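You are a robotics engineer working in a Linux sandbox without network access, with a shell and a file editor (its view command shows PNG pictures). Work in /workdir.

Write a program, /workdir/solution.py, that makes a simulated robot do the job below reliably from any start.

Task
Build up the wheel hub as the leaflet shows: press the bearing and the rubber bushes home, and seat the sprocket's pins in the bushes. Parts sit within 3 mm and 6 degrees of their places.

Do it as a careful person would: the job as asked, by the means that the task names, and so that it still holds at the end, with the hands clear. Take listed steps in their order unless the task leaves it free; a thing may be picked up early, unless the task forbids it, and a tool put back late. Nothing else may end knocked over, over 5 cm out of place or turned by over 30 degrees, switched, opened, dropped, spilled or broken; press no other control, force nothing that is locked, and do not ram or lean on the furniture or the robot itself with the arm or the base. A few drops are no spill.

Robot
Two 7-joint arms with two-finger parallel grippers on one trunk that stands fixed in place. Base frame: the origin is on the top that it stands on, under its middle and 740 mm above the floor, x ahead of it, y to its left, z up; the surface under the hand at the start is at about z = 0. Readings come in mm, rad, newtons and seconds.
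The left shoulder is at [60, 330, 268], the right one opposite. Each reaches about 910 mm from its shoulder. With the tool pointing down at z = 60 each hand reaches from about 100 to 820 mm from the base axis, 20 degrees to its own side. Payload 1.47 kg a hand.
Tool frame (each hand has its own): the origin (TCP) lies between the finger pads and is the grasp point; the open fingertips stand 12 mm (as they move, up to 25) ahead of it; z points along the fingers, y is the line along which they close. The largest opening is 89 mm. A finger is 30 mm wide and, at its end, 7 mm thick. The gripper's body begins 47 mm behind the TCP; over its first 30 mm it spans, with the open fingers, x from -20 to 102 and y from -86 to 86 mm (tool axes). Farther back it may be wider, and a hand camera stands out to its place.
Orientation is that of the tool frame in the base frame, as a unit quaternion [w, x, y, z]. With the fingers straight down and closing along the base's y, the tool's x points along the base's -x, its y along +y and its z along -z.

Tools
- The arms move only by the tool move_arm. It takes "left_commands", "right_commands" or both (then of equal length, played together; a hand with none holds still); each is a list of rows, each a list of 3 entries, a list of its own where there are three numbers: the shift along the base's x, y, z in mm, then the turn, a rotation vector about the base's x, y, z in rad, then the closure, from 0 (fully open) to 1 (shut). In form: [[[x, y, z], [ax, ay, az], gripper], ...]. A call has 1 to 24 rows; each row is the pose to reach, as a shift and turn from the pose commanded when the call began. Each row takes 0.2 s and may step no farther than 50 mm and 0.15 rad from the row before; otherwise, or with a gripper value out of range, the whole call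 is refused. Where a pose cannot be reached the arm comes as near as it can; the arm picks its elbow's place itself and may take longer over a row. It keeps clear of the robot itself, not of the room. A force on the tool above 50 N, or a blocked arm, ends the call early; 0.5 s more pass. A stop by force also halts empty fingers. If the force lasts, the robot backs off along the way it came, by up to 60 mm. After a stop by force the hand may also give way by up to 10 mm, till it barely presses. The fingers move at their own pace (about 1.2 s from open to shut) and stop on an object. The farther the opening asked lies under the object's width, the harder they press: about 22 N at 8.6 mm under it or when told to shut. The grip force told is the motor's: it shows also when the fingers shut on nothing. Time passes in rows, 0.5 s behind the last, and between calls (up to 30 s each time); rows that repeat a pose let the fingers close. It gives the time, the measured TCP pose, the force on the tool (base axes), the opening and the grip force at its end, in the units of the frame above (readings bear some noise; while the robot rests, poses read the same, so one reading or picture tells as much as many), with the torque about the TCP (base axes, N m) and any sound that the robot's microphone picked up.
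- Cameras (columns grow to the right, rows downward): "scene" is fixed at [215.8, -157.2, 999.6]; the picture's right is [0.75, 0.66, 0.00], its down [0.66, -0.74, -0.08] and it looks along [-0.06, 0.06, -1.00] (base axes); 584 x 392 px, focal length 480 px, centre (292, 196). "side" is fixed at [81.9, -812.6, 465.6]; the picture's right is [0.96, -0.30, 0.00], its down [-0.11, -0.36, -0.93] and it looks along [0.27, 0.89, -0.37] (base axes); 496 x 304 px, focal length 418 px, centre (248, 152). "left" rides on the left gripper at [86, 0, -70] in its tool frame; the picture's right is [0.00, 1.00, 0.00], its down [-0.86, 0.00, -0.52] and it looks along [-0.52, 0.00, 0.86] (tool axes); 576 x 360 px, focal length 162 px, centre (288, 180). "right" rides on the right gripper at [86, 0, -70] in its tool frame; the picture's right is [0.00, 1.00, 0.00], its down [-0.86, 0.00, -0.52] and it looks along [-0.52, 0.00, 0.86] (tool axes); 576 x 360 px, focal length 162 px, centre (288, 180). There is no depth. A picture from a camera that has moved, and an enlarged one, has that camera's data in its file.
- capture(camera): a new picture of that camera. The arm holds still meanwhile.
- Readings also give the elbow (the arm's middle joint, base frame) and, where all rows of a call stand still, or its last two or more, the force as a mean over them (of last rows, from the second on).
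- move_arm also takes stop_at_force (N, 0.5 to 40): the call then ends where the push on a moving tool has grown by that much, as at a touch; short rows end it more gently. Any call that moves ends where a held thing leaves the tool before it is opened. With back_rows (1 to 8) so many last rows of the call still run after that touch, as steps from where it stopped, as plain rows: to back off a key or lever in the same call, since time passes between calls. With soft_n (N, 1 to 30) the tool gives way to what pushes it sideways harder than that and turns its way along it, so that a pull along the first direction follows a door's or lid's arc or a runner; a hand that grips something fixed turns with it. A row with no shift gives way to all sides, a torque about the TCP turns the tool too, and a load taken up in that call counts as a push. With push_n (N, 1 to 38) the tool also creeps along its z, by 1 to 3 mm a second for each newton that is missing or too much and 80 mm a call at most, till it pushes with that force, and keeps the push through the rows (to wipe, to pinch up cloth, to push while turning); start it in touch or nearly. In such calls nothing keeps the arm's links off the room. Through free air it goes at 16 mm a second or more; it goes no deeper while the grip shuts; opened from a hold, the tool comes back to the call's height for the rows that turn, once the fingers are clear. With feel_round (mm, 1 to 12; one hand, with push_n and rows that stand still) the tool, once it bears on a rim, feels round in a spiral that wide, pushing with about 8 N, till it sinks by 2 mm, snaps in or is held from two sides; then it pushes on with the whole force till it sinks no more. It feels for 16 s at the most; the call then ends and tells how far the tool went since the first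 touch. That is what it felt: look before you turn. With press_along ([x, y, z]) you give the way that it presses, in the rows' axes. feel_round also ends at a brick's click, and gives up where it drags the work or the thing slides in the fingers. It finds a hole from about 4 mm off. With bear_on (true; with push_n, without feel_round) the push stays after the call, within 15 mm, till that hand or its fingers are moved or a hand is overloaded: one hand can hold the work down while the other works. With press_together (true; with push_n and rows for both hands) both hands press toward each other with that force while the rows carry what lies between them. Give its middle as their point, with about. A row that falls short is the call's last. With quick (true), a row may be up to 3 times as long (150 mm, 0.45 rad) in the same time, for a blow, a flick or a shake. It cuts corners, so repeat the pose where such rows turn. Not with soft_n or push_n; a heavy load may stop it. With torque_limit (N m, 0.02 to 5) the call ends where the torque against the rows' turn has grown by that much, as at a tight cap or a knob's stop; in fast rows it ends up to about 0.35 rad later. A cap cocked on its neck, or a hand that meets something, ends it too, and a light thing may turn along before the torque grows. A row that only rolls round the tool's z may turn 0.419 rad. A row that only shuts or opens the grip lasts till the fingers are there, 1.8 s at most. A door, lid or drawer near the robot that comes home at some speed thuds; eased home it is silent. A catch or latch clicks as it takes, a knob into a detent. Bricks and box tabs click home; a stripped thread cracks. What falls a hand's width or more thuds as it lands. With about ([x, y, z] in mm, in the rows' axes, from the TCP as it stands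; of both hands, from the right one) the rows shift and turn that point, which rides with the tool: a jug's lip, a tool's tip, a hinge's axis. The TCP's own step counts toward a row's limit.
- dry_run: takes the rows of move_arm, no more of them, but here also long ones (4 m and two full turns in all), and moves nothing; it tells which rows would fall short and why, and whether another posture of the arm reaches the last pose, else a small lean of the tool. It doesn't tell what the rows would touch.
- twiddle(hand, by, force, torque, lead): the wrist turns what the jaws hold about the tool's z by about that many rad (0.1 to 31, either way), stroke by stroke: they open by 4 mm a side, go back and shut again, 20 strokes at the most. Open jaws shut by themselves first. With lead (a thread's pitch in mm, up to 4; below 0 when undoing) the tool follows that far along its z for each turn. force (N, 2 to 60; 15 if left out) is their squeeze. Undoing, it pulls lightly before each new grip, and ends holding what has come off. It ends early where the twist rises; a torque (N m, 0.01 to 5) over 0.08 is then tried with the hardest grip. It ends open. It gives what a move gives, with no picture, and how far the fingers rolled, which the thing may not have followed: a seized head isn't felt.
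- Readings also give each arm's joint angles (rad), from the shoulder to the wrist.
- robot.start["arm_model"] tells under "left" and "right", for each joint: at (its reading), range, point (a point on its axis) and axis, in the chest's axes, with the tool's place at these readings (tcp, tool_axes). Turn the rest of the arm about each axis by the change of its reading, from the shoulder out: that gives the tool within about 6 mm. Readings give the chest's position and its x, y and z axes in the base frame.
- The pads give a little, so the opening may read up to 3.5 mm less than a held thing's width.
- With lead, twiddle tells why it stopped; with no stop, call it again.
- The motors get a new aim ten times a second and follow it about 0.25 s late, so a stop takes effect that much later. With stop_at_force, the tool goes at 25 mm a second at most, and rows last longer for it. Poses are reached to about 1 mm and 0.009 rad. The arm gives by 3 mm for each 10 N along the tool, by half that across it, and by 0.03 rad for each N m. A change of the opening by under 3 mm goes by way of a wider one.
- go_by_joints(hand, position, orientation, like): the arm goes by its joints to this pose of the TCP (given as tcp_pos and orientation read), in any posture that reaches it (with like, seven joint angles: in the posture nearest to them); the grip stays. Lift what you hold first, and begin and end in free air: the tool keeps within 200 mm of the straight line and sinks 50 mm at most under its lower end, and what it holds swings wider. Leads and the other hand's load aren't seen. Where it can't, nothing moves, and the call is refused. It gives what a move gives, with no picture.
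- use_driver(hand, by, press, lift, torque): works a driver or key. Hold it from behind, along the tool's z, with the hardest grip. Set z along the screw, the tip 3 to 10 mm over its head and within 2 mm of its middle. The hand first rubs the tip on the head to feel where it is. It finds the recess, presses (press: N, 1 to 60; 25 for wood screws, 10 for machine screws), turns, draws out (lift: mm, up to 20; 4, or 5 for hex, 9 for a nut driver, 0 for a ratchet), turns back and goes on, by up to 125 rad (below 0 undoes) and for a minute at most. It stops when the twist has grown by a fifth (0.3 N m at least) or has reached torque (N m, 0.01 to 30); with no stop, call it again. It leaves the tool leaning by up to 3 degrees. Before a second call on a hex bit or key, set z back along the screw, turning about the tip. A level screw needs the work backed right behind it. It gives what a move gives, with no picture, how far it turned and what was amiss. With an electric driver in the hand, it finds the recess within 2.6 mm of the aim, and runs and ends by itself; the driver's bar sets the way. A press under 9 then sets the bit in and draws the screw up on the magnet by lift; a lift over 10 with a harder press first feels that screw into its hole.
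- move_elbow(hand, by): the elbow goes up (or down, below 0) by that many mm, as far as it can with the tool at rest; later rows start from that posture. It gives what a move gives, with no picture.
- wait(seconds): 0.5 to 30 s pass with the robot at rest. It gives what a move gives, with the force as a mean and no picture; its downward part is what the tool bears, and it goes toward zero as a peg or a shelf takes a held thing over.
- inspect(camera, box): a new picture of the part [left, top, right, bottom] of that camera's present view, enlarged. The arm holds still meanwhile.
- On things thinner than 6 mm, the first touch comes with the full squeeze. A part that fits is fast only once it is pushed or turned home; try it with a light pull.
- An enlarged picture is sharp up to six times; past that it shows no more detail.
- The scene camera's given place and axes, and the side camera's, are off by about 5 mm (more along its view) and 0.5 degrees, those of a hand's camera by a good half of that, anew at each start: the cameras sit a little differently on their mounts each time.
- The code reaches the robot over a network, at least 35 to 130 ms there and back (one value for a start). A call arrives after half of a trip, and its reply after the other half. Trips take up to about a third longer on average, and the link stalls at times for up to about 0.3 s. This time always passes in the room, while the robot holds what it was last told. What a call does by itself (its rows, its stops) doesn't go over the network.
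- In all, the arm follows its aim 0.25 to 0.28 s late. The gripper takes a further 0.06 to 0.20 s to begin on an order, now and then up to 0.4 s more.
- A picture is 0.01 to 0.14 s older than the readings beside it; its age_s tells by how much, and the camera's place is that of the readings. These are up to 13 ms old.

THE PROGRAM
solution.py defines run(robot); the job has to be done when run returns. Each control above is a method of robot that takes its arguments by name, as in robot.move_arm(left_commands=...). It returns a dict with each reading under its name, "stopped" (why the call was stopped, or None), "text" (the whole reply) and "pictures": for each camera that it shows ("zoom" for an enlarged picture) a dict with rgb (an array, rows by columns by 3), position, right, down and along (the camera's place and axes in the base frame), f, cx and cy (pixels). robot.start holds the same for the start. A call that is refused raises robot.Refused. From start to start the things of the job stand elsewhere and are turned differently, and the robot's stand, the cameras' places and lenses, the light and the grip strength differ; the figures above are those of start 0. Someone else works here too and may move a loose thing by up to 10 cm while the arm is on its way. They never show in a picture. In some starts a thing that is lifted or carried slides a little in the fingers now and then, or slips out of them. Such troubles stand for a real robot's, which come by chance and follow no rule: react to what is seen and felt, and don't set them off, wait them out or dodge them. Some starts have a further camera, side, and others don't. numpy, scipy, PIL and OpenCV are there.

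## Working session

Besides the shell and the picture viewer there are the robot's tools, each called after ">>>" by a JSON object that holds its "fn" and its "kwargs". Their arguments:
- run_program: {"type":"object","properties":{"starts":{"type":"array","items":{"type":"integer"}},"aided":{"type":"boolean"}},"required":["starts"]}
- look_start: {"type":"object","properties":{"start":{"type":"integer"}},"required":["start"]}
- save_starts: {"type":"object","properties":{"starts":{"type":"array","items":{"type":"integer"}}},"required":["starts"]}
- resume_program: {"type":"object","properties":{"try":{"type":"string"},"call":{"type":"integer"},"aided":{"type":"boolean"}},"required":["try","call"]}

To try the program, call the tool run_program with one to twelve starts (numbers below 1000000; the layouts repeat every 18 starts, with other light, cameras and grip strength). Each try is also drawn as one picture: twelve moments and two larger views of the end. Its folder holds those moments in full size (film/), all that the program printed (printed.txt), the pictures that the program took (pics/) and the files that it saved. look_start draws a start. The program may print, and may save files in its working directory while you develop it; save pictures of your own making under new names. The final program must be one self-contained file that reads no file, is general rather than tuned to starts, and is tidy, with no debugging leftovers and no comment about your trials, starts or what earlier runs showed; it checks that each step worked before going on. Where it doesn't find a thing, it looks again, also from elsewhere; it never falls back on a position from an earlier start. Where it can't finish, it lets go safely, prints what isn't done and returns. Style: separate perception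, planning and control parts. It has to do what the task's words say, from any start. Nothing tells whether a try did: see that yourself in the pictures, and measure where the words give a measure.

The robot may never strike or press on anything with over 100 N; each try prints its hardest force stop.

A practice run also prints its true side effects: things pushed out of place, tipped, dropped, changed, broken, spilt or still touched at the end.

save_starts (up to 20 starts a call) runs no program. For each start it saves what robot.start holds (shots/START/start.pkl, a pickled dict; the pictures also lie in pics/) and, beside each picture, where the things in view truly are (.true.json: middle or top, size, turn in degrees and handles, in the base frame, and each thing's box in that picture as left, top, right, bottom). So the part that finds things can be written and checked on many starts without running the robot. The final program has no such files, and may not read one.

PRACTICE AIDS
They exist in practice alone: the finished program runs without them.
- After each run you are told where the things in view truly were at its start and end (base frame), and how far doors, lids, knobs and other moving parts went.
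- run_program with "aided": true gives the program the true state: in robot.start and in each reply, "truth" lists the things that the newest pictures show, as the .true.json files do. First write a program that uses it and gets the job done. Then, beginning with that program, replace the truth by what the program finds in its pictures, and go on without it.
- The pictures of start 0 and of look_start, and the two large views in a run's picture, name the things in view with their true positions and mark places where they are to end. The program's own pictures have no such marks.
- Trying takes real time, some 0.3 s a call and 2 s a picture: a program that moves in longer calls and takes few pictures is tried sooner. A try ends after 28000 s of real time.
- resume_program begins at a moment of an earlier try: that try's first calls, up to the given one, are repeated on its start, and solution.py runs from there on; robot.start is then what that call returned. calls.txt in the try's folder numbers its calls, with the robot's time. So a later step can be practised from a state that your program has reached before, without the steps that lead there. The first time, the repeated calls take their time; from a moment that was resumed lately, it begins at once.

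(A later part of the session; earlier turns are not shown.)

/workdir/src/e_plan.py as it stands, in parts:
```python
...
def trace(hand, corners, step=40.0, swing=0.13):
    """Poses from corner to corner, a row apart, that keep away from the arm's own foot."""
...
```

>>> {"fn": "run_program", "kwargs": {"starts": [1,2,3,4,5,6], "aided": true}}

```text
start 1: the program ran to its end; ended at 463 s after 301 calls; force stops 0; side effects: none; picture: runs/011_start1/film.png
truly, at the start (base frame, mm): wheel hub middle [217.0, -44.0, 28.0], turned 0.0 degrees; spacer tube middle [329.0, -105.0, 17.0], turned -128.0 degrees; sprocket middle [283.0, -230.0, 21.0], turned 26.0 degrees; wheel bearing middle [182.0, 162.0, 5.0], turned -153.0 degrees; rubber bush middle [113.0, 64.0, 11.0], turned 150.0 degrees; rubber bush middle [388.0, 98.0, 11.0], turned -42.0 degrees; rubber bush middle [400.0, 32.0, 11.0], turned -41.0 degrees; rubber bush middle [316.0, 36.0, 11.0], turned 123.0 degrees; wheel hub leaflet middle [567.0, 14.0, 133.0], turned -84.0 degrees; rusty spring middle [415.0, 285.0, 59.0], turned -90.0 degrees; blue shroud middle [330.0, 285.0, 39.0], turned -90.0 degrees; brass float middle [235.0, -415.0, 18.0], turned -90.0 degrees; carburettor leaflet middle [464.0, -540.0, 133.0], turned -90.0 degrees; new spring middle [385.0, 370.0, 59.0], turned -90.0 degrees; top eye middle [245.0, 300.0, 21.0], turned -90.0 degrees; float chamber lid middle [150.0, -415.0, 17.0], turned -90.0 degrees
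truly, at the end (base frame, mm): wheel hub middle [217.0, -44.0, 28.0], turned 0.0 degrees; spacer tube middle [216.0, -44.0, 29.0], turned -131.0 degrees; sprocket middle [217.0, -44.0, 68.0], turned 0.0 degrees; wheel bearing middle [217.0, -44.0, 51.0], turned -150.0 degrees; rubber bush middle [190.0, -17.0, 51.0], turned 145.0 degrees; rubber bush middle [190.0, -71.0, 51.0], turned -37.0 degrees; rubber bush middle [243.0, -71.0, 51.0], turned -37.0 degrees; rubber bush middle [244.0, -17.0, 51.0], turned 121.0 degrees; scrap tray middle [325.0, 645.0, 15.0], turned -90.0 degrees; new spring middle [385.0, 370.0, 59.0], turned -90.0 degrees; new bump stop middle [245.0, 380.0, 10.0], turned -90.0 degrees; spring guide middle [310.0, 370.0, 9.0], turned -90.0 degrees; damper leaflet middle [584.0, 485.0, 133.0], turned -90.0 degrees; wheel hub leaflet middle [567.0, 14.0, 133.0], turned -84.0 degrees; top eye middle [245.0, 300.0, 21.0], turned -90.0 degrees; blue shroud middle [330.0, 285.0, 39.0], turned -90.0 degrees
bearing: the bearing slipped out of the right hand
sprocket: the sprocket slipped out of the right hand
The hub is built up.

start 2: the program ran to its end; ended at 397 s after 265 calls; force stops 0; side effects: none; picture: runs/011_start2/film.png
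truly, at the start (base frame, mm): wheel hub middle [227.0, -54.0, 28.0], turned -115.0 degrees; spacer tube middle [107.0, 179.0, 17.0], turned 160.0 degrees; sprocket middle [198.0, -255.0, 21.0], turned 65.0 degrees; wheel bearing middle [307.0, 121.0, 5.0], turned 61.0 degrees; rubber bush middle [246.0, 240.0, 11.0], turned 87.0 degrees; rubber bush middle [235.0, 145.0, 11.0], turned 73.0 degrees; rubber bush middle [297.0, 68.0, 11.0], turned -31.0 degrees; rubber bush middle [238.0, 82.0, 11.0], turned -75.0 degrees; wheel hub leaflet middle [554.0, -24.0, 133.0], turned -92.0 degrees; rusty spring middle [415.0, 285.0, 59.0], turned -90.0 degrees; blue shroud middle [330.0, 285.0, 39.0], turned -90.0 degrees; new spring middle [385.0, 370.0, 59.0], turned -90.0 degrees; top eye middle [245.0, 300.0, 21.0], turned -90.0 degrees; brass float middle [235.0, -415.0, 18.0], turned -90.0 degrees; carburettor leaflet middle [464.0, -540.0, 133.0], turned -90.0 degrees; spring guide middle [310.0, 370.0, 9.0], turned -90.0 degrees
truly, at the end (base frame, mm): wheel hub middle [227.0, -54.0, 28.0], turned -115.0 degrees; spacer tube middle [227.0, -55.0, 29.0], turned 161.0 degrees; sprocket middle [227.0, -55.0, 68.0], turned 66.0 degrees; wheel bearing middle [227.0, -54.0, 51.0], turned 58.0 degrees; rubber bush middle [192.0, -68.0, 51.0], turned 80.0 degrees; rubber bush middle [214.0, -19.0, 51.0], turned 76.0 degrees; rubber bush middle [241.0, -90.0, 51.0], turned -91.0 degrees; rubber bush middle [263.0, -41.0, 51.0], turned -82.0 degrees; scrap tray middle [325.0, 645.0, 15.0], turned -90.0 degrees; new spring middle [385.0, 370.0, 59.0], turned -90.0 degrees; new bump stop middle [245.0, 380.0, 10.0], turned -90.0 degrees; wheel hub leaflet middle [554.0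, -24.0, 133.0], turned -92.0 degrees; spring guide middle [310.0, 370.0, 9.0], turned -90.0 degrees; damper leaflet middle [584.0, 485.0, 133.0], turned -90.0 degrees; top eye middle [245.0, 300.0, 21.0], turned -90.0 degrees; blue shroud middle [330.0, 285.0, 39.0], turned -90.0 degrees
bush: the fingers didn't close on the bush
bush: neither hand can take the bush
bush: the bush didn't go in
The hub is built up.

start 3: the program ran to its end; ended at 425 s after 286 calls; force stops 0; side effects: none; picture: runs/011_start3/film.png
truly, at the start (base frame, mm): wheel hub middle [304.0, -90.0, 28.0], turned -67.0 degrees; spacer tube middle [211.0, 57.0, 17.0], turned 176.0 degrees; sprocket middle [227.0, -279.0, 21.0], turned 125.0 degrees; wheel bearing middle [262.0, 110.0, 5.0], turned 76.0 degrees; rubber bush middle [133.0, 80.0, 11.0], turned 66.0 degrees; rubber bush middle [175.0, -48.0, 11.0], turned 63.0 degrees; rubber bush middle [94.0, 233.0, 11.0], turned -139.0 degrees; rubber bush middle [393.0, 147.0, 11.0], turned 98.0 degrees; wheel hub leaflet middle [566.0, -26.0, 133.0], turned -88.0 degrees; rusty spring middle [415.0, 285.0, 59.0], turned -90.0 degrees; blue shroud middle [330.0, 285.0, 39.0], turned -90.0 degrees; brass float middle [235.0, -415.0, 18.0], turned -90.0 degrees; carburettor leaflet middle [464.0, -540.0, 133.0], turned -90.0 degrees; new spring middle [385.0, 370.0, 59.0], turned -90.0 degrees; top eye middle [245.0, 300.0, 21.0], turned -90.0 degrees; float chamber lid middle [150.0, -415.0, 17.0], turned -90.0 degrees
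truly, at the end (base frame, mm): wheel hub middle [304.0, -90.0, 28.0], turned -67.0 degrees; spacer tube middle [304.0, -90.0, 29.0], turned 172.0 degrees; sprocket middle [305.0, -90.0, 68.0], turned 113.0 degrees; wheel bearing middle [304.0, -90.0, 51.0], turned 76.0 degrees; rubber bush middle [290.0, -126.0, 51.0], turned -176.0 degrees; rubber bush middle [269.0, -76.0, 51.0], turned 68.0 degrees; rubber bush middle [318.0, -55.0, 51.0], turned -137.0 degrees; rubber bush middle [339.0, -105.0, 51.0], turned 96.0 degrees; scrap tray middle [325.0, 645.0, 15.0], turned -90.0 degrees; wheel hub leaflet middle [566.0, -26.0, 133.0], turned -88.0 degrees; new spring middle [385.0, 370.0, 59.0], turned -90.0 degrees; new bump stop middle [245.0, 380.0, 10.0], turned -90.0 degrees; spring guide middle [310.0, 370.0, 9.0], turned -90.0 degrees; damper leaflet middle [584.0, 485.0, 133.0], turned -90.0 degrees; top eye middle [245.0, 300.0, 21.0], turned -90.0 degrees; blue shroud middle [330.0, 285.0, 39.0], turned -90.0 degrees
bush: the bush isn't where it was
bush: neither hand can take the bush
bush: the bush didn't go in
bush: the bush didn't go in
sprocket: the sprocket didn't go in
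The hub is built up.

start 4: the program ran to its end; ended at 308 s after 189 calls; force stops 0; side effects: none; picture: runs/011_start4/film.png
truly, at the start (base frame, mm): wheel hub middle [221.0, -19.0, 28.0], turned 172.0 degrees; spacer tube middle [262.0, 156.0, 17.0], turned 92.0 degrees; sprocket middle [212.0, -285.0, 21.0], turned -81.0 degrees; wheel bearing middle [192.0, 126.0, 5.0], turned 19.0 degrees; rubber bush middle [248.0, 206.0, 11.0], turned -110.0 degrees; rubber bush middle [228.0, -147.0, 11.0], turned -45.0 degrees; rubber bush middle [138.0, 160.0, 11.0], turned -96.0 degrees; rubber bush middle [349.0, -4.0, 11.0], turned 26.0 degrees; rusty spring middle [415.0, 285.0, 59.0], turned -90.0 degrees; blue shroud middle [330.0, 285.0, 39.0], turned -90.0 degrees; new spring middle [385.0, 370.0, 59.0], turned -90.0 degrees; wheel hub leaflet middle [552.0, 6.0, 133.0], turned -78.0 degrees; top eye middle [245.0, 300.0, 21.0], turned -90.0 degrees; spring guide middle [310.0, 370.0, 9.0], turned -90.0 degrees; new bump stop middle [245.0, 380.0, 10.0], turned -90.0 degrees; damper leaflet middle [584.0, 485.0, 133.0], turned -90.0 degrees
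truly, at the end (base frame, mm): wheel hub middle [221.0, -19.0, 28.0], turned 172.0 degrees; spacer tube middle [249.0, 55.0, 11.0], turned 128.0 degrees; sprocket middle [212.0, -285.0, 21.0], turned -81.0 degrees; wheel bearing middle [192.0, 126.0, 5.0], turned 19.0 degrees; rubber bush middle [248.0, 206.0, 11.0], turned -110.0 degrees; rubber bush middle [228.0, -147.0, 11.0], turned -45.0 degrees; rubber bush middle [138.0, 160.0, 11.0], turned -96.0 degrees; rubber bush middle [349.0, -4.0, 11.0], turned 26.0 degrees; blue shroud middle [330.0, 285.0, 39.0], turned -90.0 degrees; top eye middle [245.0, 300.0, 21.0], turned -90.0 degrees; rusty spring middle [415.0, 285.0, 59.0], turned -90.0 degrees; new spring middle [385.0, 370.0, 59.0], turned -90.0 degrees; brass float middle [235.0, -415.0, 18.0], turned -90.0 degrees; new bump stop middle [245.0, 380.0, 10.0], turned -90.0 degrees; spring guide middle [310.0, 370.0, 9.0], turned -90.0 degrees
tube: the tube slipped out of the left hand
tube: neither hand can take the tube
tube: neither hand can take the tube
tube: no tube was found
tube: neither hand can take the tube
tube: neither hand can take the tube
tube: neither hand can take the tube
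tube: neither hand can take the tube
Not done: tube, bearing, bush, bush, bush, bush, sprocket

start 5: the program ran to its end; ended at 505 s after 329 calls; force stops 1, the hardest at 50 N; side effects: none; picture: runs/011_start5/film.png
truly, at the start (base frame, mm): wheel hub middle [307.0, 33.0, 28.0], turned 25.0 degrees; spacer tube middle [423.0, 165.0, 17.0], turned -90.0 degrees; sprocket middle [309.0, -203.0, 21.0], turned 75.0 degrees; wheel bearing middle [149.0, -87.0, 5.0], turned -114.0 degrees; rubber bush middle [100.0, 21.0, 11.0], turned 24.0 degrees; rubber bush middle [151.0, -25.0, 11.0], turned -3.0 degrees; rubber bush middle [126.0, -143.0, 11.0], turned -60.0 degrees; rubber bush middle [396.0, 218.0, 11.0], turned 125.0 degrees; wheel hub leaflet middle [534.0, -74.0, 133.0], turned -89.0 degrees; rusty spring middle [415.0, 285.0, 59.0], turned -90.0 degrees; blue shroud middle [330.0, 285.0, 39.0], turned -90.0 degrees; brass float middle [235.0, -415.0, 18.0], turned -90.0 degrees; new spring middle [385.0, 370.0, 59.0], turned -90.0 degrees; top eye middle [245.0, 300.0, 21.0], turned -90.0 degrees; float chamber lid middle [150.0, -415.0, 17.0], turned -90.0 degrees; carburettor leaflet middle [464.0, -540.0, 133.0], turned -90.0 degrees
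truly, at the end (base frame, mm): wheel hub middle [308.0, 32.0, 28.0], turned 25.0 degrees; spacer tube middle [309.0, 31.0, 29.0], turned -95.0 degrees; sprocket middle [308.0, 32.0, 68.0], turned 25.0 degrees; wheel bearing middle [308.0, 32.0, 51.0], turned 37.0 degrees; rubber bush middle [321.0, 67.0, 51.0], turned -67.0 degrees; rubber bush middle [273.0, 44.0, 51.0], turned 55.0 degrees; rubber bush middle [296.0, -4.0, 51.0], turned -52.0 degrees; rubber bush middle [344.0, 19.0, 51.0], turned 129.0 degrees; wheel hub leaflet middle [534.0, -74.0, 133.0], turned -89.0 degrees; scrap tray middle [325.0, 645.0, 15.0], turned -90.0 degrees; blue shroud middle [330.0, 285.0, 39.0], turned -90.0 degrees; new spring middle [385.0, 370.0, 59.0], turned -90.0 degrees; rusty spring middle [415.0, 285.0, 59.0], turned -90.0 degrees; new bump stop middle [245.0, 380.0, 10.0], turned -90.0 degrees; spring guide middle [310.0, 370.0, 9.0], turned -90.0 degrees; top eye middle [245.0, 300.0, 21.0], turned -90.0 degrees
bearing: the bearing didn't go in
bearing: the bearing didn't go in
bearing: the bearing didn't go in
bush: the bush didn't go in
bush: the bush didn't go in
bush: the bush isn't where it was
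bush: neither hand can take the bush
The hub is built up.

start 6: the program ran to its end; ended at 364 s after 257 calls; force stops 0; side effects: none; picture: runs/011_start6/film.png
truly, at the start (base frame, mm): wheel hub middle [303.0, -66.0, 28.0], turned 78.0 degrees; spacer tube middle [137.0, 77.0, 17.0], turned -50.0 degrees; sprocket middle [223.0, -266.0, 21.0], turned 45.0 degrees; wheel bearing middle [136.0, -48.0, 5.0], turned -4.0 degrees; rubber bush middle [130.0, -106.0, 11.0], turned 129.0 degrees; rubber bush middle [286.0, 53.0, 11.0], turned -25.0 degrees; rubber bush middle [263.0, 147.0, 11.0], turned -100.0 degrees; rubber bush middle [197.0, 69.0, 11.0], turned 115.0 degrees; wheel hub leaflet middle [559.0, -45.0, 133.0], turned -82.0 degrees; rusty spring middle [415.0, 235.0, 59.0], turned -90.0 degrees; blue shroud middle [330.0, 235.0, 39.0], turned -90.0 degrees; new spring middle [385.0, 320.0, 59.0], turned -90.0 degrees; top eye middle [245.0, 250.0, 21.0], turned -90.0 degrees; brass float middle [235.0, -465.0, 18.0], turned -90.0 degrees; carburettor leaflet middle [464.0, -590.0, 133.0], turned -90.0 degrees; spring guide middle [310.0, 320.0, 9.0], turned -90.0 degrees
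truly, at the end (base frame, mm): wheel hub middle [303.0, -66.0, 28.0], turned 78.0 degrees; spacer tube middle [304.0, -66.0, 29.0], turned -36.0 degrees; sprocket middle [304.0, -65.0, 68.0], turned 78.0 degrees; wheel bearing middle [303.0, -66.0, 51.0], turned -5.0 degrees; rubber bush middle [271.0, -86.0, 51.0], turned -174.0 degrees; rubber bush middle [324.0, -98.0, 51.0], turned -26.0 degrees; rubber bush middle [283.0, -34.0, 51.0], turned -163.0 degrees; rubber bush middle [335.0, -45.0, 51.0], turned 117.0 degrees; wheel hub leaflet middle [559.0, -45.0, 133.0], turned -82.0 degrees; scrap tray middle [325.0, 595.0, 15.0], turned -90.0 degrees; blue shroud middle [330.0, 235.0, 39.0], turned -90.0 degrees; new spring middle [385.0, 320.0, 59.0], turned -90.0 degrees; rusty spring middle [415.0, 235.0, 59.0], turned -90.0 degrees; reed valve middle [385.0, 835.0, 31.0], turned -90.0 degrees; new bump stop middle [245.0, 330.0, 10.0], turned -90.0 degrees; spring guide middle [310.0, 320.0, 9.0], turned -90.0 degrees
bush: the bush didn't go in
bush: the bush didn't go in
The hub is built up.
```

```bash
cd /workdir; cat > dev/ctx.sh <<'E'
#!/bin/bash
# ctx.sh RUN PATTERN BEFORE AFTER [width]
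grep -B${3:-6} -A${4:-1} -E "$2" runs/$1/trace.txt | sed -E 's/ cpu[0-9.]+//; s/^ +/ /; s/stopped in row ([0-9]+) \((left|right) hand\): /S\1:/; s/the force on the tool changed by as much as was asked; the commanded pose now lies[^{]*/touch /; s/ j7 [-0-9.]+ el[0-9]+//; s/, .press_along.: \[0, 0, -1\]//; s/  +/ /g; s/stop_at_force/saf/' | cut -c1-${5:-230}
E
chmod +x dev/ctx.sh; dev/ctx.sh 011_start1 "^ +!! Dropped" 5 0 420 | grep -v '!!' | uniq; echo; dev/ctx.sh 011_start4 "^ +!! Dropped" 6 0 420| grep -v '!!'; grep -h "sprocket\|bearing" runs/011_start1/trace.txt | grep -E "^ +pick" | cut -c1-140
```

```text
 #67 t111.7 2 r [183. 162.4 63.7] F[0.6 0. 0.4] gap53.9 {"right joints allow a turn about the tool's z of": [0.0, -4.887]}
 #68 t114.3 10 {'saf': 6} r [182. 161.8 27.6] F[1.5 0. 0. ] gap53.5 {"right joints allow a turn about the tool's z of": [0.0, -4.887]}
 #69 t115.5 3 r [182.6 162.3 28.6] F[0.2 1.1 0.4] gap54.1 {"right joints allow a turn about the tool's z of": [0.0, -4.887]}
 #70 t117.3 2 r [182.5 162.4 28.8] F[-0.3 -0.4 0.2] gap32.2 {"right joints allow a turn about the tool's z of": [0.0, -4.887]}
 #71 t118.7 4 r [181. 161.2 80.1] F[ 0.4 -0.9 0.3] gap0.0 {"right joints allow a turn about the tool's z of": [0.349, -4.887]}
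--
 first_in_reach 4 ways
 -> Way(0.0 right Aim([216.5 -44.1 98.2] 49 -0) 52) 
 travel right Aim([ 163.4 -104.5 141.2] 49 -0)
 route 4 z141 room 25
 #245 t359.5 12 r [ 199. -140. 140.3] F[ 0. 0.4 -0.1] gap0.0 S9:the held thing left the tool; the commanded pose is now the measured one {"right joints allow a turn about the tool's z of": [2.967, -4.014], 'heard': 'thud', 'stopped in row 9 (right hand)': 'the held thing left the tool; the commanded pose is now the measured one'}

 hover left <tube [0. 0. 1.] lean0.0 yaw0.0 s0.00 true[262.0, 156.0, 17.0] tilt0>
 first_in_reach 24 ways
 -> Way(0.1 left Aim([220.9 -18.7 82.2] -60 0) 30) 
 travel left Aim([220.9 -18.7 131.1] -60 0)
 route 4 z131 room 25
 #56 t105.5 13 l [224.9 -8.1 131.2] F[0.5 0.8 0.2] gap0.0 S11:the held thing left the tool; the commanded pose is now the measured one {"left joints allow a turn about the tool's z of": [2.967, -3.142], 'stopped in row 11 (left hand)': 'the held thing left the tool; the commanded pose is now the measured one'}
    pick <bearing [180.  162.2   5. ] lean0.0 yaw0.0 s0.90 true[182.0, 162.0, 5.0] tilt0> <bearing [ 0.  0. 23.] lean0.0 yaw0.0 s0.00 true[1
    pick <bearing [178.2 160.1   5. ] lean0.0 yaw0.0 s0.91 true[180.0, 160.0, 5.0] tilt0> <bearing [ 0.  0. 23.] lean0.0 yaw0.0 s0.00 true[1
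    pick <sprocket [ 282.4 -229.6   21. ] lean0.0 yaw71.1 s0.92 true[283.0, -230.0, 21.0] tilt0 yaw71> <sprocket [ 0.  0. 40.] lean0.0 yaw0.
    pick <sprocket [ 272.  -218.3   21. ] lean0.0 yaw71.8 s0.87 true[273.0, -219.0, 21.0] tilt0 yaw72> <sprocket [ 0.  0. 40.] lean0.0 yaw0.
```

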